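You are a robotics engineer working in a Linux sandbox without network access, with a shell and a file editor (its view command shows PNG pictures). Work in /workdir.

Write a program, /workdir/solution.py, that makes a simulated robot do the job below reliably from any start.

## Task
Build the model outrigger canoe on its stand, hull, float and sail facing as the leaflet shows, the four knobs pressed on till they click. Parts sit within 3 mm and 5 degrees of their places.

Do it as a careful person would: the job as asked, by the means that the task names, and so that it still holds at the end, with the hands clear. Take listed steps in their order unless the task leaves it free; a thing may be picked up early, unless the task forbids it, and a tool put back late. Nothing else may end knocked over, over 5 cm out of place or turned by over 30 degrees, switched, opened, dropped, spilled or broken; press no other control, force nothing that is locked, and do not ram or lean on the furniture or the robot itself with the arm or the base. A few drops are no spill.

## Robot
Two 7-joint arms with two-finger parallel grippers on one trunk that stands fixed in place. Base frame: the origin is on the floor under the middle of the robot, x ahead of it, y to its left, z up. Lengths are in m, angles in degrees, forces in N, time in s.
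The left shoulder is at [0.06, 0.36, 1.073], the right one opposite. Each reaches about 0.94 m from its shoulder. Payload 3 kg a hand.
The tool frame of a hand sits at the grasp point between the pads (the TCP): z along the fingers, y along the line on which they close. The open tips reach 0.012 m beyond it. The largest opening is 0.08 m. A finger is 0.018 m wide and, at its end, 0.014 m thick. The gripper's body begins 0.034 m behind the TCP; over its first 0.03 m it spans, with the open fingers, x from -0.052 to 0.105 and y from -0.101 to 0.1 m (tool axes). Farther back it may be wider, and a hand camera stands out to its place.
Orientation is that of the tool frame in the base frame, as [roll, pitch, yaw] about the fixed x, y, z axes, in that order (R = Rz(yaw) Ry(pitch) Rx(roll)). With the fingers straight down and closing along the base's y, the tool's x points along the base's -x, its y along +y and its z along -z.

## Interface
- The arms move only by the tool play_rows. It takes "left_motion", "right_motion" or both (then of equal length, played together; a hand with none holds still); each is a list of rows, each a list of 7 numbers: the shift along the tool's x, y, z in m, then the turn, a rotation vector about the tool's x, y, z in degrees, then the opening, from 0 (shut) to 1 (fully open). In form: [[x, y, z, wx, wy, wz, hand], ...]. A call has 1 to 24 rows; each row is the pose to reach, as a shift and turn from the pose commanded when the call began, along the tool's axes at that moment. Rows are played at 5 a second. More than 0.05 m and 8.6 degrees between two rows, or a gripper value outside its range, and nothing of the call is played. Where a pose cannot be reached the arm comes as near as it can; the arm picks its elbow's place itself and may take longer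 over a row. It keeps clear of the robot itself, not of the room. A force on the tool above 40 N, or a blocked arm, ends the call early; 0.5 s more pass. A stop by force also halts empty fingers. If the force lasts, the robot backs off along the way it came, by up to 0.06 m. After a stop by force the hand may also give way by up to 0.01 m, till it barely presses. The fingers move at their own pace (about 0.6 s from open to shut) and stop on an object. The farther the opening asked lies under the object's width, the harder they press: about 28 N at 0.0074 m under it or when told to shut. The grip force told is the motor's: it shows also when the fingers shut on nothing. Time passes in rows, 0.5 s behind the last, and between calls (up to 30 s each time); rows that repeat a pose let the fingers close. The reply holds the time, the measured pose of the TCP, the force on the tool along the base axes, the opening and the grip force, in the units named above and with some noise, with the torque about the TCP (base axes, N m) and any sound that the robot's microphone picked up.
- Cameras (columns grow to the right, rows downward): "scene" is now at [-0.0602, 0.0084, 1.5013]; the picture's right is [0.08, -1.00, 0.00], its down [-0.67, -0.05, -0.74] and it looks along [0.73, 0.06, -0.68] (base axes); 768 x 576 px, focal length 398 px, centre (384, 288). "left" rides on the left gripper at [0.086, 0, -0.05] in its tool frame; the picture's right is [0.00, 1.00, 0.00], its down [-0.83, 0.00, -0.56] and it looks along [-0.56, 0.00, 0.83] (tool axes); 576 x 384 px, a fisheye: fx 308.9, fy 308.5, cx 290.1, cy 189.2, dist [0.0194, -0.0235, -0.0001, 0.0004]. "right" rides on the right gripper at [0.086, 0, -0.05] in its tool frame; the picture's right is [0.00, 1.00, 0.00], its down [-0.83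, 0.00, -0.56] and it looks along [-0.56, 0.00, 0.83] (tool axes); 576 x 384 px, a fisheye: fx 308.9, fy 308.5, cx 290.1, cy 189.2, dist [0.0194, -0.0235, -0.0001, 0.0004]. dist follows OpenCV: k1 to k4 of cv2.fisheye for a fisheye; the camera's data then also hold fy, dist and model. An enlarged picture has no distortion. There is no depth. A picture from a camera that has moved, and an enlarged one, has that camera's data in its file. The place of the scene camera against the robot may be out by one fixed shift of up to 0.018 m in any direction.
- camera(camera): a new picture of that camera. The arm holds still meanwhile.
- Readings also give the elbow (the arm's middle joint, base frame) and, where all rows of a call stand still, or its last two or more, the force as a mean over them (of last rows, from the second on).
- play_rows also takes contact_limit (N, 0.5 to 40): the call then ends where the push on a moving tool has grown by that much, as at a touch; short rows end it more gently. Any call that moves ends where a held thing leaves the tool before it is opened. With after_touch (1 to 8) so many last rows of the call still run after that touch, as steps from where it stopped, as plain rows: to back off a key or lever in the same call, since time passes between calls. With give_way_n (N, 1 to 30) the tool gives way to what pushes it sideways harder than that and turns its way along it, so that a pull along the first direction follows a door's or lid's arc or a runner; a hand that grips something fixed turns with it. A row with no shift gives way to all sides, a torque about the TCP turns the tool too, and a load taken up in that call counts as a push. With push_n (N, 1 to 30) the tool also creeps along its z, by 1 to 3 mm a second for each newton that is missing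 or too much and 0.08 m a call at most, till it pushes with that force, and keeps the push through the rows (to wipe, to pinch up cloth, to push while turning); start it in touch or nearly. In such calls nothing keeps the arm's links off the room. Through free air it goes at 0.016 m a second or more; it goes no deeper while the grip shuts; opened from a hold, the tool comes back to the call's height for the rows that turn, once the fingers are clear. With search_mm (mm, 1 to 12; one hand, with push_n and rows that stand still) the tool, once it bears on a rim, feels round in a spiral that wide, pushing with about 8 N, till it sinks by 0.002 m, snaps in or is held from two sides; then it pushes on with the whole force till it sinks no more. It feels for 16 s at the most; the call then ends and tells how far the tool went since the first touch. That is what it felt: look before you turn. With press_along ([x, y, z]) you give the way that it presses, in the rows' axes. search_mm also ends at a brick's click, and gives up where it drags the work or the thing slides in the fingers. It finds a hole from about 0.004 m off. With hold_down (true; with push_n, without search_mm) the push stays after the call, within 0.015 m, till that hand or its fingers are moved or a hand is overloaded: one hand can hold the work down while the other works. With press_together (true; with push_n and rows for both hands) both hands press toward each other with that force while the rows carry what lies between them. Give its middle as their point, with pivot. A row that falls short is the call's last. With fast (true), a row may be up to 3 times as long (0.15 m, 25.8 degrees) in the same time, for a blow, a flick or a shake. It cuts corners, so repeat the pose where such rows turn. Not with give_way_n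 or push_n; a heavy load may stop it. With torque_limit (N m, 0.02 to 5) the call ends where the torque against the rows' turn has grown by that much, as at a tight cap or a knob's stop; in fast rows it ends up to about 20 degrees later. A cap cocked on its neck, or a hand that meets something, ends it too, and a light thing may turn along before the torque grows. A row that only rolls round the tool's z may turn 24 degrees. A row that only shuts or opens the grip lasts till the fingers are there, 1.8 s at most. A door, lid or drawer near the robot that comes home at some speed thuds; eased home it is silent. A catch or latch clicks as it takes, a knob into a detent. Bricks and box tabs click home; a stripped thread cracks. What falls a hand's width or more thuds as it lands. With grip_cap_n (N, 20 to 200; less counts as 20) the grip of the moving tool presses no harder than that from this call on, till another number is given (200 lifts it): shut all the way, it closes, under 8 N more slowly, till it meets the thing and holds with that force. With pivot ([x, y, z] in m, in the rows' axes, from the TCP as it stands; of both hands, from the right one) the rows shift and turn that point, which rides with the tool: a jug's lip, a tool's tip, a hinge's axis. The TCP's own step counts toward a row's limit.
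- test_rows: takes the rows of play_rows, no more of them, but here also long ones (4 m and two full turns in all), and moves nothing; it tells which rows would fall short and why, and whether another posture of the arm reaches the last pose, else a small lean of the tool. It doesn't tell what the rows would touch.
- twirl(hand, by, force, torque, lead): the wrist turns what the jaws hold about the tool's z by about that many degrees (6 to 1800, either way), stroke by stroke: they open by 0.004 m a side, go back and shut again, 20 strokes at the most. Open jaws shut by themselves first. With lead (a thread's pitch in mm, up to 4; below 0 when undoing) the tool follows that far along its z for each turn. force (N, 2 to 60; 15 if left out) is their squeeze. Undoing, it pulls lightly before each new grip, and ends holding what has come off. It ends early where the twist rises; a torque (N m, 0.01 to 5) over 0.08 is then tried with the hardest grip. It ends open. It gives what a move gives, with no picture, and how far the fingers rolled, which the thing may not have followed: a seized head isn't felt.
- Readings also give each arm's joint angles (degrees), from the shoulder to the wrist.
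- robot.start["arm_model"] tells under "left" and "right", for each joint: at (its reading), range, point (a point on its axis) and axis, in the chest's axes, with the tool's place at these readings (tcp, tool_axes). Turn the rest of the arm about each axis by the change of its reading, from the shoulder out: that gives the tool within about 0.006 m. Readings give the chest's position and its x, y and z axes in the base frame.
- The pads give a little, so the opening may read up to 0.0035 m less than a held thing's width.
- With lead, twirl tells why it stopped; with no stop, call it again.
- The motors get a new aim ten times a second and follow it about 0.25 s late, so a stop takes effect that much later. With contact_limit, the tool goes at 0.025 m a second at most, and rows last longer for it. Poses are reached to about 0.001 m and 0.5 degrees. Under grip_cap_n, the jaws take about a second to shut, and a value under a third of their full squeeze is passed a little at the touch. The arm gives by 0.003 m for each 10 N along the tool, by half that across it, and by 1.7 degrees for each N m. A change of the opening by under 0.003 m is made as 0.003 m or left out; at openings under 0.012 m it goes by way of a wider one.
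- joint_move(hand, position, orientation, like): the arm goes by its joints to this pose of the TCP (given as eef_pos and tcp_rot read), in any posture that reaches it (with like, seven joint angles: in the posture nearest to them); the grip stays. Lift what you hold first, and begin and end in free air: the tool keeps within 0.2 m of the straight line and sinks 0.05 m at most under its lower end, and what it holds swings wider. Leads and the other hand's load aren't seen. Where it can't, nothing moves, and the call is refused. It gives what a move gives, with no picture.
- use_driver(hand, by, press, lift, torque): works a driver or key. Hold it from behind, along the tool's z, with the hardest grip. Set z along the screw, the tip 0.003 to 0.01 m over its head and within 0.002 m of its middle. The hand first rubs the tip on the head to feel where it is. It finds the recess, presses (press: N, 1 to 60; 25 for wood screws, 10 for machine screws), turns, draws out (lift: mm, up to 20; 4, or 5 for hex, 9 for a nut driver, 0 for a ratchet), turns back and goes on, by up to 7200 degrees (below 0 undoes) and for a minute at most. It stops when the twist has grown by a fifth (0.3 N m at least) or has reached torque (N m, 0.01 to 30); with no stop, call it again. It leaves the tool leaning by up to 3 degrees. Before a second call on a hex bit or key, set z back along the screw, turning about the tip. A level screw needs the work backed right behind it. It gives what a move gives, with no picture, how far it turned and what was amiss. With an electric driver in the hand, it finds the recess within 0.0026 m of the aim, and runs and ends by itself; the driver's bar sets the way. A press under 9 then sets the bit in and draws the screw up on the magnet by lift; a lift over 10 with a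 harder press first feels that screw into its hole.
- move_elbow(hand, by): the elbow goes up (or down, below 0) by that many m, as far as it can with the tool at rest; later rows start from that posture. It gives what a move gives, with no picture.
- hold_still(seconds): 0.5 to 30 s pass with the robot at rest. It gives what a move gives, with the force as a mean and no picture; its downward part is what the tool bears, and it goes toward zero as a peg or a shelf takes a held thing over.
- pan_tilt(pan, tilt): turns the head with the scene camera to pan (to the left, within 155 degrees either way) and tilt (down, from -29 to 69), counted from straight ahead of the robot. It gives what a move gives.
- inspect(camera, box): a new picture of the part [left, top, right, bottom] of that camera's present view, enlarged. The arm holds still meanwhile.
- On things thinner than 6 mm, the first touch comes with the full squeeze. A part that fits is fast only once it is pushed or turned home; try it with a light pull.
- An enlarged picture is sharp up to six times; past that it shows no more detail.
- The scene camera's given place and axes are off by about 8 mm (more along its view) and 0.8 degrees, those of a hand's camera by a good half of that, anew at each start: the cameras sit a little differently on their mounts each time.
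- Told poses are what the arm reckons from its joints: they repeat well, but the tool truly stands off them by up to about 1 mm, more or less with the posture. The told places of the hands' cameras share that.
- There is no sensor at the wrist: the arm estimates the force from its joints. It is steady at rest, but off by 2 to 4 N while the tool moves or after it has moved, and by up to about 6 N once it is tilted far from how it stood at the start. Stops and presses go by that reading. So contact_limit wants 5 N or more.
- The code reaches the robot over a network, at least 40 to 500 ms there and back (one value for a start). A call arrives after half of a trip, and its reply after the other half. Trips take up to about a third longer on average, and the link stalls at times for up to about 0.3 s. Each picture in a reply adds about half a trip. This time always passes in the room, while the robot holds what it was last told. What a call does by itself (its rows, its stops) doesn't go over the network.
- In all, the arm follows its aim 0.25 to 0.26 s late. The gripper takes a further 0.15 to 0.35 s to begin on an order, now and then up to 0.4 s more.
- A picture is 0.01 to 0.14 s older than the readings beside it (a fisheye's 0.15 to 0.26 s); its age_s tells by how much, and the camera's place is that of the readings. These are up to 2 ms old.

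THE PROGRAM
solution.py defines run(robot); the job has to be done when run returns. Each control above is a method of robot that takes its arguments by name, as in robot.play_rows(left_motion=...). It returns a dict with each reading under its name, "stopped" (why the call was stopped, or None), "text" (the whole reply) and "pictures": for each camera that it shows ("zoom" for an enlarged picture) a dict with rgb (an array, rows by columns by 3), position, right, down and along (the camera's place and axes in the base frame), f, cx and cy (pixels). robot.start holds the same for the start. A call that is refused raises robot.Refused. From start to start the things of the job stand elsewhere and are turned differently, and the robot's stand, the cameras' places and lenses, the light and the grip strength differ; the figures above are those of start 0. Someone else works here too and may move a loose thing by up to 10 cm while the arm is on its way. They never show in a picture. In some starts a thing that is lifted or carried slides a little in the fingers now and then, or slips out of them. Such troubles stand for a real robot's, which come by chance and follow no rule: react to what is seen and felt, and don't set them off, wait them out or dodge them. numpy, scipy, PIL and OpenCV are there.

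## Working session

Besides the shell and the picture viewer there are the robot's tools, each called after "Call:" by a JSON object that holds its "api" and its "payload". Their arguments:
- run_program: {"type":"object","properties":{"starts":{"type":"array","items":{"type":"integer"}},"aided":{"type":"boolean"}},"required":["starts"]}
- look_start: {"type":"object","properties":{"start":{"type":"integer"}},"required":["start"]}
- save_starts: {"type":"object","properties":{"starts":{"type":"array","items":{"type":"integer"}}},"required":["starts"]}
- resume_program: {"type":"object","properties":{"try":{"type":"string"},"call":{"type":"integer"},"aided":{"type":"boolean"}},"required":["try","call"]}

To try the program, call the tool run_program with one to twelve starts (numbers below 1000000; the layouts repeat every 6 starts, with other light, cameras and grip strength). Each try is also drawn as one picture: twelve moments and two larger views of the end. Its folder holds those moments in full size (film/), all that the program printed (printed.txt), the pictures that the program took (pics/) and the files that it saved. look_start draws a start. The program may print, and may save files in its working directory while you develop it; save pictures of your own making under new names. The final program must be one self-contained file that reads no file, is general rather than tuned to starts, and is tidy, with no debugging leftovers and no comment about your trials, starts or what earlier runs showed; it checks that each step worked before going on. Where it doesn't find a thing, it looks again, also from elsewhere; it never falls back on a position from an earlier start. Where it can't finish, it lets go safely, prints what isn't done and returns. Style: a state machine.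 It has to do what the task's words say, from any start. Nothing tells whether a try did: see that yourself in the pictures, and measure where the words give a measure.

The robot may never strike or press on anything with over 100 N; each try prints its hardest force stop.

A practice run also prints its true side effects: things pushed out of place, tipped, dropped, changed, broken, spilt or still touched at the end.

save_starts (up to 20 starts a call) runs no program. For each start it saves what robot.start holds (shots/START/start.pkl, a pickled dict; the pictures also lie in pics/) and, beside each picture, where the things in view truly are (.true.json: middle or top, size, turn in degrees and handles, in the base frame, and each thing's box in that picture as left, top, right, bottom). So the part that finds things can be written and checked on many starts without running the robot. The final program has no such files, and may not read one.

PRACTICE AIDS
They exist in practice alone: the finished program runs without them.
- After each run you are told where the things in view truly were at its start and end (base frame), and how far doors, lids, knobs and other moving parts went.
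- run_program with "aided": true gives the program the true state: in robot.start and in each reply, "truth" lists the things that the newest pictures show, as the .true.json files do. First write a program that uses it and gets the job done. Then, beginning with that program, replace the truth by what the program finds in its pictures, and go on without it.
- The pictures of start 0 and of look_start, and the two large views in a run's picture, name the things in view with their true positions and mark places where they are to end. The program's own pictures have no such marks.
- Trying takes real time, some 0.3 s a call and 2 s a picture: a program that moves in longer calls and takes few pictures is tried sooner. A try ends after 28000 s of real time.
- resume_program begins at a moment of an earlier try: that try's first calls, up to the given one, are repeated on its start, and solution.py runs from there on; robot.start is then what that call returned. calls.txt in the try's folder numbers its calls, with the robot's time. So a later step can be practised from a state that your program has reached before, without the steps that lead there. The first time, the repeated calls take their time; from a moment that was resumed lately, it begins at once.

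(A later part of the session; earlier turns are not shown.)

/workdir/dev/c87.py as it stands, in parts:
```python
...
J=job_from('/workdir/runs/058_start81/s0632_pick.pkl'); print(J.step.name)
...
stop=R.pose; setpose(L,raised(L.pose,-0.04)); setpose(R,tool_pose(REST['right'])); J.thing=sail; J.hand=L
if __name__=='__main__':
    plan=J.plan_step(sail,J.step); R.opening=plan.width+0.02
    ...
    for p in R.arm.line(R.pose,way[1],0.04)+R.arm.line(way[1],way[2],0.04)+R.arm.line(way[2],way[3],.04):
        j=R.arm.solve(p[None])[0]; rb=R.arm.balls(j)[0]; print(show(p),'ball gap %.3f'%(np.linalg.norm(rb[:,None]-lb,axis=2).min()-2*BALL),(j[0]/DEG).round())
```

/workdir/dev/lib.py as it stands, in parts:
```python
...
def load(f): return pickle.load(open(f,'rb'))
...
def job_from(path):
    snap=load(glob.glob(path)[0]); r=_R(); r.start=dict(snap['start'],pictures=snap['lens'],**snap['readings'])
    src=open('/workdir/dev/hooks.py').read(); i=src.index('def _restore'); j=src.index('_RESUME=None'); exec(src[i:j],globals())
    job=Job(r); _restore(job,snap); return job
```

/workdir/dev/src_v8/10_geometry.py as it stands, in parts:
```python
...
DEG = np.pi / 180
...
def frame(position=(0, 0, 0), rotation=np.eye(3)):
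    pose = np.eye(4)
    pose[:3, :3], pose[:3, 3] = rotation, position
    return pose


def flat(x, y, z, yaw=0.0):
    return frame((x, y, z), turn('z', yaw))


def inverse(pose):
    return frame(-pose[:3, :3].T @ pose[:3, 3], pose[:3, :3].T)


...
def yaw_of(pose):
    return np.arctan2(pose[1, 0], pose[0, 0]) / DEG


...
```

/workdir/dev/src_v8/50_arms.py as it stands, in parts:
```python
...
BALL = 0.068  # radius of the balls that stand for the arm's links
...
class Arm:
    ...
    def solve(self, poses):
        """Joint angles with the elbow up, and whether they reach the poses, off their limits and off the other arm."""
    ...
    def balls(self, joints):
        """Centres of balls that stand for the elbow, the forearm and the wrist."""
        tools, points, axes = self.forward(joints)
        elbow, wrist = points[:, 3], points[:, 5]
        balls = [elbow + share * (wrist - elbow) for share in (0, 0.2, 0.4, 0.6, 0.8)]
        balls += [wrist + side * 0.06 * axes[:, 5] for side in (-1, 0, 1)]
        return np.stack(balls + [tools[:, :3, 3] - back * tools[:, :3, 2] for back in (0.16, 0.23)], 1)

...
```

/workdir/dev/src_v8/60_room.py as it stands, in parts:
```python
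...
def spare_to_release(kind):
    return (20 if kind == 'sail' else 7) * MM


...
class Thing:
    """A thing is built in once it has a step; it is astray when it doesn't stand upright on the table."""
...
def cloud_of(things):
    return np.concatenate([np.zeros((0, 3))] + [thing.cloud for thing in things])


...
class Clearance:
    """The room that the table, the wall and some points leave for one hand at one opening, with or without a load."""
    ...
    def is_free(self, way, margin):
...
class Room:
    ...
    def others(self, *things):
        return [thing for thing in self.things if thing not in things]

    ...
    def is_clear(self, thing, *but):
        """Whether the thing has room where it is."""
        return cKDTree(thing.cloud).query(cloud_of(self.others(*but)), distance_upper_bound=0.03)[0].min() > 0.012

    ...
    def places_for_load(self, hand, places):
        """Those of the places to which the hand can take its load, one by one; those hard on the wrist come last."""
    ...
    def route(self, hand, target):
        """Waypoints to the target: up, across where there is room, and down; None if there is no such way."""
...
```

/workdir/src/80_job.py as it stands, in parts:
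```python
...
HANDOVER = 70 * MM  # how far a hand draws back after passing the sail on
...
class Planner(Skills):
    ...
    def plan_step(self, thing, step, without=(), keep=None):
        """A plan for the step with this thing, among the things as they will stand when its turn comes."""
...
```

```bash
cd /workdir; for r in 041_start3 044_start37 056_start67; do echo == $r; ls runs/$r/*hold_up* ; grep -n -A28 "== hold_up" runs/$r/log.txt | cut -c1-230; grep -n "other arm" runs/$r/log.txt | cut -c1-300; done
```

```text
== 041_start3
runs/041_start3/s1029_hold_up.pkl
1327:== hold_up sail (call 1029, 350s cpu)
1328-c1030 1709.5 play_rows r 12  [ 669.4 -187.1  930.4] yaw 12 F [ 0.7 -0.8  1.7] w 10.5 g 40 j3 -5 j7 4 ey -0.30 
1329-c1031 1712.0 play_rows r 9  [ 571.6 -205.   980.6] yaw 30 F [ 1.2 -0.2  1. ] w 10.5 g 40 j3 -3 j7 -27 ey -0.34 
1330-c1032 1713.6 play_rows r 3  [ 572.  -204.6  961.7] yaw 30 F [-1.  -1.7  0.8] w 10.5 g 39 j3 1 j7 -119 ey -0.32 
1331-c1033 1714.9 play_rows r 3  [ 572.1 -204.7  944.8] yaw 30 F [ 0.  -2.5  0.5] w 10.5 g 40 j3 -6 j7 -163 ey -0.33 
1332-c1034 1716.2 play_rows r 3  [ 572.2 -204.5  924.6] yaw 30 F [-1.4 -2.8  1.4] w 10.5 g 40 j3 -7 j7 -172 ey -0.33 
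1333-c1035 1717.1 play_rows r 1  [ 572.1 -204.2  918.9] yaw 30 F [-0.8 -2.6  0.8] w 10.5 g 40 j3 -7 j7 -174 ey -0.32 
1334-c1037 view 181 right f=414
1335-   fit sail q 0.65 p 0.69 c 0.88 n 195 d [-0.15  0.02 -0.72  0.29  0.11  0.23] at [ 579.8 -199.7  879.2] -59.7 [ 0.  -0.1]
1336-   fit sail q 0.70 p 0.68 c 0.84 n 203 d [ 1.16  1.    0.25  1.9  -2.46  0.1 ] at [ 581.1 -198.8  880.2] -59.9 [-2.5 -1.7]
1337-== pick sail (call 1037, 358s cpu)
1338-c1038 1722.2 play_rows l 6  [ 488.4  326.5 1075.5] yaw 0 F [-0.6 -1.7  1.1] w 32.1 g 0 j3 11 j7 1 ey 0.34 
1339-c1039 1724.1 play_rows l 6  [ 526.9   99.2 1103. ] yaw 0 F [ 1.2  0.7 -0.1] w 32.1 g 0 j3 28 j7 29 ey 0.32 
1340-c1040 1725.8 joint_move l   [ 526.7  100.  1103.6] yaw 0 F [ 1.2 -0.5  1.3] w 32.1 g 0 j3 1 j7 31 ey 0.34 
1341-c1041 1727.8 play_rows l 6  [ 566.7 -125.3 1127.2] yaw 1 F [1.2 0.  0.6] w 32.1 g 0 j3 9 j7 49 ey 0.22 
1342-c1042 1729.0 play_rows l 2  [ 579.1 -198.8 1138. ] yaw 0 F [-0.5 -0.3 -0.4] w 32.1 g 0 j3 9 j7 51 ey 0.16 
1343-c1044 view 182 left f=422
1344-   fit sail q 0.74 p 0.72 c 0.86 n 429 d [-2.13 -0.4  -0.36 -0.35  1.03  0.43] at [ 577.6 -200.1  878.9] -59.3 [1.1 0.3]
1345-c1045 1732.8 play_rows l 1  [ 580.4 -199.7 1117.1] yaw 1 F [ 0.3 -0.9  1.6] w 32.1 g 0 j3 9 j7 52 ey 0.16 
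1346-c1047 view 183 left f=441
1347-   fit sail q 0.74 p 0.72 c 0.86 n 471 d [-0.87 -0.33  0.87  0.01 -0.08 -0.68] at [ 576.8 -200.5  879.7] -60.0 [1.  0.3]
1348-c1048 1735.9 play_rows l 2  [ 579.3 -199.9 1104.6] yaw 0 F [0.4 1.3 1.6] w 32.1 g 0 j3 9 j7 52 ey 0.17 
1349-c1049 1737.0 play_rows l 2  [ 580.1 -199.8 1092.6] yaw -0 F [0.6 1.2 1.8] w 32.1 g 0 j3 9 j7 52 ey 0.17 
1350-c1050 1738.5 play_rows l 2  [ 580.1 -199.8 1092.8] yaw -0 F [0.6 1.2 2.1] w 11.9 g 39 j3 9 j7 52 ey 0.17 
1351-c1051 1740.0 play_rows r 2  [ 572.4 -204.4  918.8] yaw 30 F [ 0.2 -2.3  0.7] w 31.6 g 0 j3 -7 j7 -174 ey -0.32 
1352-c1052 1742.0 play_rows r 7  [ 512.  -240.2  916.3] yaw 30 F [ 0.1 -2.5 -0.3] w 31.6 g 0 j3 -10 j7 -175 ey -0.34 
1353-c1053 1743.7 play_rows l 5  [ 580.5 -199.  1132.6] yaw -0 F [0.2 1.2 0.6] w 11.9 g 39 j3 9 j7 50 ey 0.16 
1354-c1055 view 184 left f=381
1355-   fit sail q 0.75 p 0.69 c 1.00 n 441 d [ 3.84  0.15 -2.01  0.01 -1.02 -1.63] at [ 581.  -199.5  917.6] -61.8 [-0.   0.2]
1360:c1058 1753.4 play_rows r 3  [ 511.8 -240.7  965.3] yaw 31 F [ 1.3 -1.9 -0.5] w 31.6 g 0 j3 79 j7 -85 ey -0.10 right hand out of reach, approached as far as the arm can: row 3 (row 3: the arm would meet the other arm; short by 0.006 m and 7.0 degrees)
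== 044_start37
runs/044_start37/s0769_hold_up.pkl
1033:== hold_up sail (call 769, 222s cpu)
1034-c770 1120.6 play_rows r 12  [ 693.9 -118.6  887.5] yaw 46 F [-0.9 -0.9  0.7] w 10.4 g 40 j3 21 j7 -50 ey -0.32 
1035-c771 1121.9 joint_move r   [ 694.2 -118.6  887.5] yaw 46 F [-2.4 -1.6  0.1] w 10.4 g 40 j3 1 j7 -66 ey -0.28 
1036-c772 1123.5 play_rows r 4  [ 658.4 -129.7  894.7] yaw 47 F [-0.8 -1.4  0.9] w 10.4 g 40 j3 34 j7 -142 ey -0.35 
1037-c773 1125.3 joint_move r   [ 658.9 -129.2  894.7] yaw 47 F [-2.5 -1.4 -0.3] w 10.4 g 40 j3 -0 j7 -132 ey -0.29 
1038-c774 1126.6 play_rows r 3  [ 622.5 -141.9  903.3] yaw 48 F [-2.1 -0.4  0.1] w 10.4 g 40 j3 -3 j7 -158 ey -0.31 
1039-c775 1128.0 play_rows r 4  [ 586.5 -152.4  910.8] yaw 49 F [-2.7 -1.2  0.6] w 10.4 g 40 j3 -3 j7 -169 ey -0.32 
1040-c776 1128.7 play_rows r 1  [ 573.8 -156.2  913.5] yaw 50 F [-2.4 -1.6 -0.4] w 10.4 g 40 j3 -3 j7 -172 ey -0.33 
1041-c778 view 144 right f=454
1042-   fit sail q 0.53 p 0.57 c 0.97 n 228 d [ 0.94  1.18 -0.15  0.31 -0.25 -0.02] at [ 580.2 -149.   879.8] 140.0 [-0.2  0. ]
1043-   fit sail q 0.64 p 0.70 c 0.87 n 255 d [ 1.62  2.17 -7.44  0.8  -0.6  -0.74] at [ 580.9 -148.1  872.5] 139.3 [-0.5 -0.5]
1044-== pick sail (call 778, 226s cpu)
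1045-c779 1132.3 play_rows l 6  [ 493.6  316.3 1077.3] yaw -44 F [-0.1  0.5  0.3] w 32.0 g 0 j3 1 j7 -38 ey 0.36 
1046-c780 1134.1 play_rows l 6  [ 536.7   83.2 1103.9] yaw -87 F [-0.4 -0.2 -1.7] w 32.0 g 0 j3 12 j7 -57 ey 0.32 
1047-c781 1136.6 play_rows l 6  [ 579.8 -147.7 1129.1] yaw -130 F [ 0.1 -0.5 -0.7] w 32.0 g 0 j3 20 j7 -81 ey 0.20 
1048-c782 1138.7 joint_move l   [ 579.8 -147.9 1128.9] yaw -130 F [ 0.8 -0.5 -0.8] w 32.0 g 0 j3 -1 j7 -86 ey 0.18 
1049-c784 view 145 left f=477
1050-   fit sail q 0.64 p 0.72 c 0.99 n 361 d [ 0.14 -0.42 -0.56 -0.24 -0.14 -0.76] at [ 581.  -148.5  871.9] 138.6 [-0.6 -0.2]
1051-c785 1141.1 play_rows l 1  [ 578.8 -148.6 1108.8] yaw -131 F [-0.4  0.4  1.5] w 32.0 g 0 j3 -1 j7 -87 ey 0.18 
1052-c787 view 146 left f=451
1053-   fit sail q 0.63 p 0.71 c 0.99 n 397 d [-0.07  0.25  0.    0.02  0.03 -0.07] at [ 581.  -148.2  871.9] 138.5 [-0.6 -0.2]
1054-c788 1143.6 play_rows l 2  [ 578.4 -149.4 1096.4] yaw -131 F [-0.4 -1.   1.3] w 32.0 g 0 j3 -1 j7 -87 ey 0.19 
1055-c789 1144.8 play_rows l 3  [ 578.  -149.6 1083.9] yaw -132 F [-0.5 -0.7  0.4] w 32.0 g 0 j3 -1 j7 -87 ey 0.19 
1056-c790 1146.1 play_rows l 2  [ 578.8 -149.3 1083.8] yaw -132 F [ 0.3 -0.1 -0.5] w 12.0 g 40 j3 -1 j7 -87 ey 0.19 
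1057-c791 1147.5 play_rows r 2  [ 573.8 -155.8  913.4] yaw 49 F [-2.6 -1.9  0.6] w 31.4 g 0 j3 -3 j7 -171 ey -0.33 
1058-c792 1149.5 play_rows r 7  [ 528.9 -208.7  903.8] yaw 49 F [-2.6 -1.4  0.1] w 31.4 g 0 j3 -7 j7 -174 ey -0.35 
1059-c793 1151.0 play_rows l 5  [ 578.6 -149.2 1123.3] yaw -132 F [ 0.8 -0.8 -1.4] w 12.0 g 40 j3 -1 j7 -87 ey 0.19 
1060-c795 view 147 left f=388
1061-   fit sail q 0.62 p 0.68 c 1.00 n 399 d [-0.05  0.29  0.23 -0.08  0.14  0.28] at [ 581.1 -148.2  911.9] 138.7 [-0.7 -0.3]
1068:c800 1159.1 play_rows r 6  [ 528.9 -209.   978. ] yaw 49 F [-1.  -0.2  0.1] w 31.4 g 0 j3 7 j7 -38 ey -0.34 right hand out of reach, approached as far as the arm can: row 2 (row 2: the arm would meet the other arm; short by 0.006 m and 7.0 degrees)
== 056_start67
runs/056_start67/s0650_hold_up.pkl
354:== hold_up sail (call 650, 83s cpu)
355-c651 1026.7 play_rows l 12  [683.7 409.6 911.4] yaw 49 F [-2.2 -2.4  0.4] w 10.8 g 31 j3 2 j7 38 ey 0.39 
356-c652 1028.3 play_rows l 5  [607.1 355.5 911.5] yaw 53 F [-0.8 -2.2 -0.7] w 10.8 g 31 j3 5 j7 37 ey 0.39 
357-c653 1029.6 play_rows l 3  [575.4 305.9 908.7] yaw 58 F [-0.8 -0.6  0.3] w 10.8 g 32 j3 8 j7 37 ey 0.39 
358-c654 1030.8 play_rows l 3  [544.  256.4 907.3] yaw 62 F [-0.9 -0.9  0.8] w 10.8 g 31 j3 11 j7 35 ey 0.40 
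359-c655 1032.0 play_rows l 3  [512.9 205.3 905.4] yaw 66 F [-0.8 -1.8  2.3] w 10.8 g 31 j3 15 j7 31 ey 0.40 
360-c656 1033.3 play_rows l 3  [482.4 155.4 902. ] yaw 70 F [ 0.1 -0.4  1.9] w 10.8 g 31 j3 19 j7 25 ey 0.41 
361-c657 1034.7 joint_move l   [482.8 155.2 902.1] yaw 70 F [ 0.5 -0.8  1. ] w 10.8 g 31 j3 -1 j7 22 ey 0.36 
362-c658 1036.2 play_rows l 4  [481.5 155.2 837.2] yaw 70 F [-0.7  0.5  2.7] w 10.8 g 30 j3 -0 j7 17 ey 0.36 
363-c660 view 47 left f=240
364-   fit sail q 0.88 p 0.82 c 0.98 n 267 d [-0.31 -0.3  -1.17  0.45  0.08 -1.53] at [479.3 149.6 798.3] 158.8 [ 0.2 -0.5]
365-== pick sail (call 660, 92s cpu)
366-c661 1041.1 play_rows r 6  [ 448.1 -126.7 1054. ] yaw 4 F [-2.3 -0.6 -0.7] w 32.0 g 0 j3 18 j7 22 ey -0.34 
367-c662 1042.5 joint_move r   [ 448.  -127.5 1054.2] yaw 4 F [-1.8  1.  -0.4] w 32.0 g 0 j3 -0 j7 27 ey -0.36 
368-c663 1044.3 play_rows r 6  [ 475.5  109.4 1054.7] yaw 8 F [-1.8 -1.9 -1.4] w 32.0 g 0 j3 10 j7 42 ey -0.25 
369-c664 1045.3 play_rows r 1  [ 480.7  148.  1055.8] yaw 9 F [-2.  -1.   0.1] w 32.0 g 0 j3 11 j7 44 ey -0.23 
370-c666 view 48 right f=488
371-   fit sail q 0.83 p 0.75 c 0.90 n 231 d [-0.68 -0.66 -2.27 -1.02 -0.32  1.86] at [478.7 149.  796. ] 160.6 [-0.1  0.6]
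372-c667 1048.0 play_rows r 1  [ 478.7  151.6 1033.2] yaw 11 F [-2.2 -0.8  0.9] w 32.0 g 0 j3 11 j7 43 ey -0.22 
373-c669 view 49 right f=474
374-   fit sail q 0.84 p 0.79 c 0.90 n 233 d [ 0.07 -0.3  -1.74 -0.17  0.33  0.06] at [478.7 148.7 794.3] 160.7 [0.2 0.7]
375-c670 1051.0 play_rows r 2  [ 479.3  151.6 1018.4] yaw 11 F [-1.3 -2.1  0.8] w 32.0 g 0 j3 11 j7 43 ey -0.22 
376-c671 1052.2 play_rows r 3  [ 479.6  151.6 1006.5] yaw 11 F [-1.1  0.   1.3] w 32.0 g 0 j3 11 j7 43 ey -0.22 
377-c672 1053.7 play_rows r 2  [ 480.1  151.2 1006.4] yaw 10 F [-2.2 -0.8  0.5] w 11.9 g 31 j3 11 j7 43 ey -0.22 
378-c673 1055.1 play_rows l 2  [481.5 155.3 837.2] yaw 70 F [-0.4 -1.4  2.4] w 31.7 g 0 j3 -0 j7 17 ey 0.36 
379-c674 1057.4 play_rows l 8  [504.9 221.4 834.7] yaw 71 F [-0.5 -0.1  1.7] w 31.7 g 0 j3 -3 j7 18 ey 0.39 
380-c675 1059.0 play_rows r 5  [ 479.5  151.9 1046. ] yaw 11 F [-1.2 -1.6 -2. ] w 11.9 g 31 j3 11 j7 43 ey -0.22 
381-c677 view 50 right f=390
382-   fit sail q 0.84 p 0.85 c 1.00 n 173 d [ 1.27 -0.55 -0.68 -0.19 -0.19  0.77] at [478.7 149.7 833.3] 161.3 [0.3 0.6]
```

```bash
cd /workdir; export OMP_NUM_THREADS=1 OPENBLAS_NUM_THREADS=1; cat > dev/gaps.py <<'E'
src=open('/workdir/dev/c87.py').read().split("if __name__")[0]; exec(src)
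J87=J
def scan(J,name):
    room,hand,sail=J.room,J.hand,J.thing
    inward = -1 if hand.side == 'left' else 1
    grid = itertools.product((0.06, 0.14), (0.58, 0.68, 0.48), (-0.15, -0.08, 0, 0.1), range(0, 360, 20))
    places = np.array([flat(x, y * inward, room.height + z, yaw) for z, x, y, yaw in grid])
    places = places[(places @ inverse(hand.load.in_tool))[:, 1, 2] * inward > 0.3]
    clearance = Clearance(room, hand, hand.width + spare_to_release('sail'), cloud_of(room.others(sail)))
    print('==',name,hand.side,len(places))
    for place in room.places_for_load(hand, places):
        held, holding = Thing('sail', place), place @ inverse(hand.load.in_tool)
        if room.is_clear(held, sail) and clearance.is_free([holding, holding @ frame((0, 0, -HANDOVER))], 0):
            plan=J.plan_step(held, J.step, [sail])
            if plan:
                ja=hand.arm.solve(holding[None])[0]; a=hand.arm.balls(ja)[0]; b=plan.hand.arm.balls(plan.hand.arm.solve(plan.tool[None])[0])[0]
                print((place[:3,3]*1e3).round(),round(yaw_of(place)),'gap %.3f'%(np.linalg.norm(a[:,None]-b,axis=2).min()-2*BALL),(ja[0]/DEG).round(),'route',bool(room.route(hand,holding)),flush=True)
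scan(J87,'87')
for f in ('041_start3/s1029','044_start37/s0769','056_start67/s0650'):
    try: scan(job_from(f'/workdir/runs/{f}_hold_up.pkl'),f)
    except Exception as e: print(f,repr(e))
E
time python3 dev/gaps.py
```

```text
sail
[0.477 0.147 0.841]
[  0. -14.  40.]
== 87 left 168
[480. 150. 800.] 140 gap 0.047 [   6.   33.    0.  118.   53.   84. -156.] route True
[480. 150. 800.] 160 gap 0.067 [   4.   27.    0.  131.   70.   74. -157.] route True
[480. 150. 800.] 180 gap 0.081 [   6.   21.    0.  142.   92.   66. -161.] route True
[480.  80. 800.] 180 gap 0.090 [  16.   22.    0.  139.  101.   63. -160.] route True
[ 480. -100.  800.] 160 gap 0.089 [  33.   35.    0.  116.   93.   62. -148.] route True
[580. 150. 880.] 120 gap 0.060 [   6.   47.    0.   79.   39.  110. -147.] route True
[580. 150. 880.] 140 gap 0.084 [   3.   37.    0.   98.   51.   95. -143.] route True
[580. 150. 880.] 160 gap 0.089 [   3.   27.    0.  115.   65.   80. -143.] route True
[580. 150. 880.] 180 gap 0.089 [   4.   19.    0.  128.   84.   67. -144.] route True
[580.  80. 880.] 120 gap 0.080 [  12.   49.    0.   76.   44.  108. -142.] route True
[580.  80. 880.] 140 gap 0.090 [  10.   38.    0.   97.   56.   91. -140.] route True
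[580.  80. 880.] 160 gap 0.090 [  10.   28.    0.  113.   71.   76. -141.] route True
[580.  80. 880.] 180 gap 0.089 [  13.   21.    0.  126.   90.   62. -143.] route True
[580.   0. 880.] 120 gap 0.091 [  18.   53.    0.   69.   49.  106. -136.] route True
[580.   0. 880.] 140 gap 0.091 [  17.   41.    0.   92.   61.   88. -136.] route True
[580.   0. 880.] 160 gap 0.091 [  18.   31.    0.  109.   76.   72. -138.] route True
[580.   0. 880.] 180 gap 0.090 [  22.   24.    0.  121.   97.   57. -142.] route True
[ 580. -100.  880.] 140 gap 0.095 [  25.   47.    0.   82.   66.   84. -130.] route True
[ 580. -100.  880.] 160 gap 0.093 [  28.   36.    0.  101.   82.   66. -133.] route True
[ 580. -100.  880.] 180 gap 0.090 [  32.   30.    0.  112.  103.   50. -139.] route True
[680. 150. 880.] 140 gap 0.117 [   2.   55.    0.   66.   52.  104. -133.] route True
[680. 150. 880.] 160 gap 0.118 [   2.   42.    0.   90.   64.   85. -134.] route True
[680.  80. 880.] 140 gap 0.107 [   8.   57.    0.   64.   55.  101. -130.] route True
[680.  80. 880.] 160 gap 0.110 [   8.   43.    0.   89.   68.   81. -132.] route True
[680.  80. 880.] 180 gap 0.098 [  11.   33.    0.  106.   85.   64. -135.] route True
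[680.   0. 880.] 140 gap 0.099 [  14.   61.    0.   57.   59.   97. -125.] route True
[680.   0. 880.] 160 gap 0.096 [  15.   45.    0.   85.   72.   77. -129.] route True
[680.   0. 880.] 180 gap 0.093 [  18.   36.    0.  101.   89.   59. -133.] route True
[ 680. -100.  880.] 160 gap 0.100 [  23.   51.    0.   75.   75.   72. -123.] route True
[ 680. -100.  880.] 180 gap 0.096 [  27.   42.    0.   91.   93.   53. -128.] route True
[480. 150. 880.] 120 gap 0.036 [   8.   31.    0.  107.   39.  100. -153.] route True
[480. 150. 880.] 140 gap 0.063 [   5.   23.    0.  121.   52.   88. -150.] route True
[480. 150. 880.] 160 gap 0.088 [   4.   15.    0.  134.   68.   77. -149.] route True
[480. 150. 880.] 180 gap 0.090 [   6.    7.    0.  146.   87.   66. -151.] route True
[480.  80. 880.] 120 gap 0.056 [  15.   33.    0.  105.   44.   98. -149.] route True
[480.  80. 880.] 140 gap 0.081 [  13.   24.    0.  119.   58.   85. -147.] route True
[480.  80. 880.] 160 gap 0.089 [  13.   16.    0.  133.   75.   73. -147.] route True
[480.  80. 880.] 180 gap 0.090 [  16.    9.    0.  144.   97.   61. -150.] route True
[480.   0. 880.] 120 gap 0.079 [  22.   36.    0.   99.   50.   96. -144.] route True
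[480.   0. 880.] 140 gap 0.089 [  21.   27.    0.  115.   64.   81. -143.] route True
[480.   0. 880.] 160 gap 0.089 [  23.   19.    0.  128.   82.   68. -145.] route True
[ 480. -100.  880.] 120 gap 0.091 [  30.   43.    0.   88.   56.   94. -137.] route True
[ 480. -100.  880.] 140 gap 0.091 [  30.   33.    0.  106.   70.   77. -138.] route True
[ 480. -100.  880.] 160 gap 0.090 [  33.   25.    0.  119.   89.   62. -141.] route True
== 041_start3/s1029 right 168
[ 580. -150.  880.] 20 gap 0.134 [  -1.   41.    0.  105.   73.  104. -147.] route True
[ 580. -150.  880.] 40 gap 0.126 [   1.   52.    0.   85.   60.  118. -143.] route True
[580. -80. 880.] 0 gap 0.154 [   7.   33.    0.  121.   97.   89. -153.] route True
[580. -80. 880.] 20 gap 0.153 [   6.   41.    0.  105.   79.  100. -146.] route True
[580. -80. 880.] 40 gap 0.146 [   7.   52.    0.   84.   66.  114. -141.] route True
[580.   0. 880.] 20 gap 0.175 [  14.   43.    0.  102.   86.   96. -144.] route True
[680. -80. 880.] 0 gap 0.173 [   6.   44.    0.  100.   96.   88. -144.] route True
[680. -80. 880.] 20 gap 0.202 [   5.   56.    0.   78.   81.  103. -135.] route True
[ 480. -150.  880.] 20 gap 0.111 [  -1.   30.    0.  125.   71.  101. -157.] route True
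[ 480. -150.  880.] 40 gap 0.088 [   2.   38.    0.  110.   57.  111. -153.] route True
[ 480. -150.  880.] 60 gap 0.063 [   7.   46.    0.   94.   45.  123. -153.] route True
[480. -80. 880.] 0 gap 0.144 [   9.   23.    0.  139.   99.   90. -162.] route True
[480. -80. 880.] 20 gap 0.131 [   8.   30.    0.  125.   79.   97. -155.] route True
[480. -80. 880.] 40 gap 0.110 [   9.   39.    0.  109.   64.  108. -151.] route True
[480. -80. 880.] 60 gap 0.090 [  13.   48.    0.   91.   52.  121. -149.] route True
[480.   0. 880.] 20 gap 0.153 [  17.   32.    0.  122.   88.   94. -154.] route True
[480.   0. 880.] 40 gap 0.137 [  17.   41.    0.  105.   72.  105. -148.] route True
[480. 100. 880.] 20 gap 0.176 [  28.   36.    0.  114.   97.   88. -150.] route True
== 044_start37/s0769 right 168
[ 580. -150.  880.] 180 gap 0.142 [  -2.   36.    0.  120.   92.   99. -156.] route True
[ 580. -150.  880.] -160 gap 0.141 [  -2.   45.    0.  104.   76.  109. -149.] route True
[ 580. -150.  880.] -140 gap 0.140 [   0.   55.    0.   84.   64.  122. -143.] route True
[580. -80. 880.] 180 gap 0.158 [   6.   36.    0.  120.  100.   95. -156.] route True
[580. -80. 880.] -160 gap 0.159 [   5.   45.    0.  103.   83.  105. -148.] route True
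[580. -80. 880.] -140 gap 0.159 [   7.   56.    0.   83.   70.  118. -141.] route True
[ 680. -150.  880.] 180 gap 0.187 [  -1.   47.    0.   99.   94.   98. -146.] route True
[ 680. -150.  880.] -160 gap 0.205 [  -2.   59.    0.   78.   80.  111. -137.] route True
[ 480. -150.  880.] 180 gap 0.127 [  -2.   27.    0.  138.   91.   99. -165.] route True
[ 480. -150.  880.] -160 gap 0.118 [  -2.   34.    0.  124.   74.  106. -159.] route True
[ 480. -150.  880.] -140 gap 0.095 [   1.   42.    0.  109.   60.  116. -155.] route True
[ 480. -150.  880.] -120 gap 0.071 [   6.   50.    0.   92.   48.  127. -153.] route True
[480. -80. 880.] 180 gap 0.144 [   8.   28.    0.  137.  100.   96. -165.] route True
[480. -80. 880.] -160 gap 0.136 [   7.   34.    0.  124.   82.  103. -158.] route True
[480. -80. 880.] -140 gap 0.121 [   9.   42.    0.  108.   67.  113. -152.] route True
[480.   0. 880.] -160 gap 0.159 [  16.   36.    0.  121.   91.   99. -156.] route True
[480.   0. 880.] -140 gap 0.146 [  17.   44.    0.  104.   75.  109. -149.] route True
[480. 100. 880.] -160 gap 0.188 [  27.   40.    0.  113.  101.   94. -153.] route True
== 056_start67/s0650 left 168
[480. 150. 800.] 160 gap 0.093 [ -0.  42.   0. 120.  71.  99.  17.] route True
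[480. 150. 800.] 180 gap 0.107 [ -1.  36.   0. 133.  89.  93.  11.] route True
[580. 150. 880.] 160 gap 0.132 [ -1.  41.   0. 105.  74. 104.  32.] route True
[580. 150. 880.] 180 gap 0.137 [ -1.  32.   0. 122.  90.  93.  26.] route True
[580.  80. 880.] 140 gap 0.145 [  7.  52.   0.  85.  66. 114.  39.] route True
[580.  80. 880.] 180 gap 0.152 [  8.  33.   0. 121.  98.  89.  27.] route True
[580.   0. 880.] 140 gap 0.169 [ 14.  54.   0.  81.  73. 110.  42.] route True
[ 580. -100.  880.] 140 gap 0.188 [ 23.  60.   0.  71.  80. 105.  48.] route True
[ 580. -100.  880.] 160 gap 0.185 [24. 47.  0. 94. 94. 90. 39.] route True
[680. 150. 880.] 160 gap 0.172 [ -1.  55.   0.  80.  76. 107.  44.] route True
[680. 150. 880.] 180 gap 0.157 [ -1.  44.   0. 101.  91.  92.  36.] route True
[680.  80. 880.] 160 gap 0.201 [  5.  56.   0.  79.  81. 102.  45.] route True
[680.   0. 880.] 160 gap 0.188 [12. 58.  0. 75. 86. 98. 47.] route True
[ 680. -100.  880.] 160 gap 0.190 [20. 64.  0. 65. 92. 91. 52.] route True
[480. 150. 880.] 140 gap 0.088 [  2.  38.   0. 111.  57. 111.  26.] route True
[480. 150. 880.] 160 gap 0.110 [ -1.  30.   0. 126.  72. 101.  23.] route True
[480. 150. 880.] 180 gap 0.123 [ -1.  23.   0. 140.  90.  93.  18.] route True
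[480.  80. 880.] 120 gap 0.089 [ 13.  48.   0.  92.  52. 120.  31.] route True
[480.  80. 880.] 160 gap 0.129 [  8.  30.   0. 125.  80.  97.  24.] route True
[480.  80. 880.] 180 gap 0.142 [  9.  23.   0. 139.  99.  89.  18.] route True
[480.   0. 880.] 120 gap 0.120 [ 20.  51.   0.  87.  59. 118.  36.] route True
[480.   0. 880.] 160 gap 0.152 [ 17.  32.   0. 122.  89.  93.  26.] route True
[ 480. -100.  880.] 120 gap 0.165 [ 28.  58.   0.  75.  68. 115.  44.] route True
[ 480. -100.  880.] 140 gap 0.168 [ 27.  45.   0.  97.  81. 100.  37.] route True
[ 480. -100.  880.] 160 gap 0.175 [ 28.  36.   0. 114.  98.  88.  30.] route True
real	7m18.596s
user	7m15.809s
sys	0m1.963s
```

```bash
cd /workdir; cat src/40_fit.py; cat runs/062_start95/printed.txt; cat runs/062_start89/printed.txt
```

```text
# ----------------------------------------------------- fitting shapes to edges

DIRECTIONS = 12

# A colour is a curve of (log red/green, log green/blue, width), counted from the tint of the table top.
COLOURS = dict(table=[(-0.16, -0.22, 0.06), (0.01, 0.01, 0.05)],
               grey=[(0.11, 0.07, 0.05), (0.25, 0.25, 0.08)],
               brown=[(0.22, 0.12, 0.06), (0.45, 0.3, 0.1), (0.65, 0.55, 0.14), (0.9, 1.1, 0.22)],
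               tan=[(0.22, 0.28, 0.06), (0.4, 0.66, 0.09)],
               yellow=[(0.27, 0.55, 0.08), (0.36, 1.0, 0.11), (0.4, 2.5, 0.2)],
               red=[(0.4, 0.05, 0.06), (1.0, 0.17, 0.14), (2.0, 0.4, 0.3)],
               teal=[(-0.22, 0.1, 0.1), (-0.7, 0.03, 0.2), (-2.0, 0.05, 0.3)])
ALIKE = dict(tan=('tan', 'brown', 'yellow'), brown=('brown', 'tan', 'red'), yellow=('yellow', 'tan'), red=('red',),
             teal=('teal',))


class View:
    """An undistorted picture and the pose of its camera (x right, y down, z along)."""

    def __init__(self, picture, pose, covers=(), balance=0j):
        self.rgb, self.f, self.pose, self.covers = picture['rgb'], picture['f'], pose, list(covers)
        self.balance = balance
        self.centre = np.array([picture['cx'], picture['cy']]) - 0.5
        self.size = np.array(self.rgb.shape[1::-1])
        soft = np.sqrt(cv2.GaussianBlur(self.rgb.astype(np.float32), (0, 0), 0.9) + 4)
        self.features = soft @ np.array([[0.5, 1.2, 0.6], [0.5, -1.2, 0.6], [0.5, 0, -1.2]], np.float32)
        self._gradients = [cv2.Sobel(self.features, cv2.CV_32F, *axis) / 8 for axis in ((1, 0), (0, 1))]
        self.grain = 0.03 + 3 * np.median(np.linalg.norm(self._gradients[0][::4, ::4], axis=2))
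        self._edges = {}

    def project(self, points):
        local = (points - self.pose[:3, 3]) @ self.pose[:3, :3]
        return self.centre + self.f * local[..., :2] / np.maximum(local[..., 2:], 1e-3)

    def scale(self, point):
        """Pixels per metre at this point."""
        return self.f / max((point - self.pose[:3, 3]) @ self.pose[:3, 2], 0.03)

    def onto_height(self, pixels, z):
        local = (np.atleast_2d(pixels) - self.centre) / self.f
        rays = np.c_[local, np.ones(len(local))] @ self.pose[:3, :3].T
        return self.pose[:3, 3] + rays * (z - self.pose[2, 3]) / np.minimum(rays[:, 2:], -1e-3)

    def inside(self, pixels, margin=3):
        return np.all((pixels > margin) & (pixels < self.size - 1 - margin), -1)

    def at(self, pixels):
        """Row and column of the nearest pixels."""
        whole = np.clip(np.rint(pixels), 0, self.size - 1).astype(np.intp)
        return whole[..., 1], whole[..., 0]

    def hidden(self, points, scene, owner=None, solids=None):
        """Which points lie behind one of the (shape, pose) pairs; solids belong to the pair owner."""
        eye, none = self.pose[:3, 3], np.full(len(points), -1)
        hidden = np.zeros(len(points), bool)
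        rays = unit(points - eye)
        for pair in scene + self.covers:
            shape, back = pair[0], inverse(pair[1])
            off_ray = np.linalg.norm(np.cross(rays, carry(pair[1], shape.middle) - eye), axis=1)
            index = np.flatnonzero((off_ray < shape.radius) & ~hidden)
            if len(index):
                own = solids if pair is owner else none
                hidden[index] = shape.hides(carry(back, eye), carry(back, points[index]), own[index])
        return hidden

    def silhouette(self, scene, colours=COLOURS):
        mask = np.zeros(self.rgb.shape[:2], np.uint8)
        for shape, pose in scene:
            for corners in (corners for corners, colour, _ in shape.blocks if colour in colours):
                pixels = np.clip(self.project(carry(pose, corners)), -1e4, 1e4)
                cv2.fillConvexPoly(mask, cv2.convexHull(np.rint(pixels).astype(np.int32)), 1)
        return mask

    def tints(self):
        """Each pixel's tint as a complex number; a red that is burnt out counts a little more."""
        red, green, blue = np.log(cv2.GaussianBlur(self.rgb.astype(np.float32), (0, 0), 0.7) + 6).transpose(2, 0, 1)
        burnt = np.clip((red - np.log(235)) * 1.5, 0, 1) * np.clip((green - blue) * 4, 0, 1)
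        return (red - green + burnt) + 1j * (green - blue)

    def tint_at(self, points):
        """The middle tint of those points that the view shows."""
        pixels = self.project(points)
        tints = self.tints()[self.at(pixels[self.inside(pixels)])]
        return np.median(tints.real) + 1j * np.median(tints.imag)

    @cached_property
    def colours(self):
        """A mask for each colour."""
        tints, masks = self.tints() - np.complex64(self.balance), {}
        for name, curve in COLOURS.items():
            masks[name] = np.zeros(tints.shape, bool)
            for (x0, y0, width0), (x1, y1, width1) in zip(curve, curve[1:]):
                start, way = complex(x0, y0), complex(x1 - x0, y1 - y0)
                share = np.clip(((tints - start) / way).real, 0, 1)
                masks[name] |= np.abs(tints - start - share * way) < width0 + share * (width1 - width0)
        return masks

    def edges(self, blur):
        """Per direction across an edge: how near each pixel is to such an edge (0 to 1)."""
        if 0 not in self._edges:
            gx, gy = self._gradients
            xx, xy, yy = (np.einsum('ijk,ijk->ij', a, b) for a, b in ((gx, gx), (gx, gy), (gy, gy)))
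            power, across = xx + yy, np.arctan2(2 * xy, xx - yy) / 2
            grid = np.indices(power.shape, np.float32)[::-1].transpose(1, 2, 0)
            step = np.dstack([np.cos(across), np.sin(across)])
            sides = [cv2.remap(power, grid + side * step, None, cv2.INTER_LINEAR) for side in (-1, 1)]
            clear = (power >= np.maximum(*sides)) * power / (power + np.float32(2 * self.grain) ** 2)
            self._edges[0] = [clear * np.cos(across - np.float32(i * np.pi / DIRECTIONS)) ** 16
                              for i in range(DIRECTIONS)]
        if blur not in self._edges:
            self._edges[blur] = np.stack([np.tanh(cv2.GaussianBlur(layer, (0, 0), blur) * np.float32(3 * blur))
                                          for layer in self._edges[0]])
        return self._edges[blur]


class Outline:
    """Points on those edges of one shape that a view shows."""

    def __init__(self, view, shape, pose, scene, spacing=5):
        self.view, self.pose = view, pose
        lines = shape.lines
        eye = carry(inverse(pose), view.pose[:3, 3])
        toward = unit(eye - (lines[:, 0:3] + lines[:, 3:6]) / 2)
        left, right = (np.sum(lines[:, i:i + 3] * toward, 1) for i in (6, 9))
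        shown = (left * right < 0) | ((lines[:, 12] > 0) & (np.maximum(left, right) > 0.1))
        ends = view.project(carry(pose, lines[:, :6].reshape(-1, 2, 3)))
        length = np.linalg.norm(ends[:, 1] - ends[:, 0], axis=1)
        counts = np.where(shown & (length > 0.7) & (length < 6000), np.maximum(1, length // spacing), 0).astype(int)
        line = np.repeat(np.arange(len(lines)), counts)
        share = (np.arange(len(line)) - np.repeat(np.cumsum(counts) - counts, counts) + 0.5) / counts[line]
        local = lines[line, 0:3] + share[:, None] * (lines[line, 3:6] - lines[line, 0:3])
        points = carry(pose, local)
        keep = view.inside(view.project(points))
        own = (shape, pose)
        keep[keep] = ~view.hidden(points[keep], scene + [own], own, lines[line[keep], 13])
        self.line, self.share, self.local, self.points = line[keep], share[keep], local[keep], points[keep]
        self.weight = np.minimum(1, length / np.maximum(counts, 1) / spacing)[self.line]
        self.pixels = view.project(self.points)
        self.along = unit(ends[self.line, 1] - ends[self.line, 0])
        self.normal = self.along[:, ::-1] * [1, -1]

    def __len__(self):
        return len(self.line)

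    def scores(self, pixels, blur):
        """How well each set of pixels, taken for these points, lies on edges of the right direction."""
        angle = np.arctan2(self.normal[:, 1], self.normal[:, 0])
        direction = np.rint(angle / np.pi * DIRECTIONS).astype(int) % DIRECTIONS
        return self.view.edges(blur)[(direction, *self.view.at(pixels))] @ self.weight / (self.weight.sum() + 1e-9)

    def peaks(self, reach):
        """Per point and step across its edge: the offset of a contrast peak there, and how clear it is."""
        steps = np.arange(-reach - 2, reach + 2.25, 0.5)
        across = self.pixels[:, None] + steps[None, :, None] * self.normal[:, None]
        profile = 0
        for slide in (-2, 0, 2):
            grid = (across + slide * (self.along * self.weight[:, None])[:, None]).astype(np.float32)
            profile = profile + cv2.remap(self.view.features, grid, None, cv2.INTER_LINEAR,
                                          borderMode=cv2.BORDER_REPLICATE)
        contrast = np.linalg.norm(profile[:, 4:] - profile[:, :-4], axis=2) / 6
        before, here, after = contrast[:, :-2], contrast[:, 1:-1], contrast[:, 2:]
        peak = (here > before) & (here >= after)
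        fine = 0.25 * (after - before) / np.maximum(2 * here - before - after, 1e-6)
        return steps[3:-3] + np.clip(fine, -0.25, 0.25), peak * here ** 2 / (here ** 2 + self.view.grain ** 2)

    def slopes(self):
        """How a nudge of the pose moves each point across its edge, in pixels."""
        view = self.view
        local = (self.points - view.pose[:3, 3]) @ view.pose[:3, :3]
        depth = local[:, 2:]
        by_shift = np.c_[self.normal, -np.sum(self.normal * local[:, :2], 1, keepdims=True) / depth]
        by_shift = (view.f * by_shift / depth) @ view.pose[:3, :3].T
        return np.c_[by_shift, np.cross(self.points - self.pose[:3, 3], by_shift)]


@dataclass
class Fit:
    """Quality is the share of the outline that lies on edges; proof is that share of the points that fix the pose."""
    pose: np.ndarray
    quality: float = 0.0
    proof: float = 0.0
    points: float = 0.0
    colour: float = 0.0
    surprise: float = 0.0

    @property
    def merit(self):
        return 0.6 * self.quality + 0.4 * self.proof + 0.3 * self.colour - 0.005 * self.surprise


def spread_of(mm, degrees, axes=np.eye(3), lever=np.zeros(3)):
    """Covariance of a nudge, from deviations along and about the axes; the turn's centre lies at -lever."""
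    mix = np.kron(np.eye(2), axes)
    mix[:3, 3:] = np.cross(axes.T, lever).T
    return mix @ np.diag(np.r_[np.ones(3) * mm * MM, np.ones(3) * degrees * DEG] ** 2) @ mix.T


def sift(view, shape, pose, spread, scene, count=3):
    """The few most promising poses within the spread, by ever finer random trials."""
    outline = Outline(view, shape, pose, scene, 4)
    if len(outline) > 250:
        outline = Outline(view, shape, pose, scene, len(outline) / 50)
    if len(outline) < 6:
        return [pose]
    random, root = np.random.default_rng(0), np.linalg.cholesky(spread + 1e-14 * np.eye(6))
    stride = np.percentile(np.linalg.norm(outline.slopes() @ root, axis=1), 80)
    arms, kept = outline.points - pose[:3, 3], np.zeros((1, 6))
    for share, trials in ((1.2, 4000), (0.3, 250), (0.1, 120)):
        draws = (kept[:, None] + share * random.normal(size=(len(kept), trials, 6))).reshape(-1, 6)
        draws = np.r_[kept, draws]
        steps = draws @ root.T
        turned = arms @ Rotation.from_rotvec(steps[:, 3:]).as_matrix().transpose(0, 2, 1)
        blur = float(np.clip(2 ** np.rint(np.log2(share * stride / 5 + 1e-3)), 1, 8))
        scores = outline.scores(view.project(turned + (pose[:3, 3] + steps[:, :3])[:, None]), blur)
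        scores = scores - 0.002 * np.sum(draws ** 2, 1)
        moves, best = steps @ outline.slopes().T, []
        while len(best) < (8 if share > 0.1 else count) and scores.max() > -1:
            best.append(scores.argmax())
            scores[np.abs(moves - moves[best[-1]]).mean(1) < 1.5 * blur] = -1
        kept = draws[best]
    return [nudged(pose, step) for step in kept @ root.T]


def refine(sightings, pose, expected, spread, scene):
    """Least squares on the edges that (view, shape) pairs show of one pose, which is expected within the spread."""
    known = np.linalg.inv(spread)
    for widths in ((3.0, 2.5, 2.0, 1.6), (1.6, 1.3, 1.0, 1.0)):
        outlines = [Outline(view, shape, pose, scene) for view, shape in sightings]
        outlines = [outline for outline in outlines if len(outline)]
        if sum(map(len, outlines)) < 6:
            return Fit(expected)
        offsets, clear = (np.concatenate(part) for part in zip(*(outline.peaks(9) for outline in outlines)))
        slopes = np.concatenate([outline.slopes() for outline in outlines])
        weight = np.concatenate([outline.weight for outline in outlines])
        company = np.concatenate([np.bincount(outline.line)[outline.line] for outline in outlines])
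        rounding = 0.12 * MM * np.linalg.norm(slopes[:, :3], axis=1)
        noise = 0.5 + (company + 3) * rounding ** 2
        off, step = difference(pose, expected), np.zeros(6)
        for width in widths:
            misses = (offsets - (slopes @ step)[:, None]) / np.hypot(width, 1.5 * rounding)[:, None]
            pull = clear * np.exp(-0.5 * misses ** 2)
            total = pull.sum(1)
            trust = weight * total / (total + 0.15) / noise
            target = np.sum(pull * offsets, 1) / (total + 1e-9)
            stiffness = slopes.T @ (slopes * trust[:, None]) + known
            step = np.linalg.solve(stiffness, slopes.T @ (trust * target) - known @ off)
        pose = nudged(pose, step)
    weighted = slopes * (weight / noise)[:, None]
    leverage = np.sum(slopes @ np.linalg.inv(slopes.T @ weighted + known) * weighted, 1)
    off, match = difference(pose, expected), pull.max(1)
    return Fit(pose, quality=match @ weight / weight.sum(), proof=match @ leverage / leverage.sum(),
               points=weight.sum(), surprise=off @ known @ off)


def locate(view, shape, expected, spread, scene):
    """The best fit of a shape that is expected at a pose, within the spread."""
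    fits = [refine([(view, shape)], pose, expected, spread, scene)
            for pose in [expected] + sift(view, shape, expected, spread, scene)]
    for fit in fits:
        fit.colour = colour_match(view, shape, fit.pose, scene)
    return max(fits, key=lambda fit: fit.merit)


def colour_votes(view, colour, blind):
    """Per pixel: for (1) or against (below 0) a thing of this colour; a pixel that is blind has no say."""
    votes = np.where(view.colours[colour], 1, np.where(view.colours['table'], -1, -0.3)).astype(np.float32)
    votes[blind] = votes[[0, -1]] = votes[:, [0, -1]] = 0
    return votes


def colour_match(view, shape, pose, scene):
    """The mean vote on those parts of the shape that are in sight; less where few of them are."""
    votes = []
    for colour, points in shape.paint:
        points = carry(pose, points)
        pixels = view.project(points)
        seen = view.inside(pixels) & ~view.hidden(points, scene)
        votes += list(colour_votes(view, colour, [])[view.at(pixels[seen])])
    return float(np.sum(votes)) / max(len(votes), 35)


Trouble: the hull left the right hand
Trouble: the stand is not where it was
Trouble: the stand is not where it was
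Trouble: the stand is not where it was
Trouble: the stand is not where it was
Trouble: the stand is not where it was
Trouble: the stand is not where it was
Trouble: the stand is not where it was
Trouble: the hull left the right hand
Trouble: there is no free place for the hull
Trouble: there is no free place for the hull
Trouble: the hull left the right hand
Trouble: the stand is not where it was
Not done: hull, float, bow cover, stern cover, bow seat, stern seat, bow boom, stern boom, bow knob of the hull, stern knob of the hull, bow knob of the float, stern knob of the float, sail
Trouble: the hull left the right hand
The canoe is built.
```

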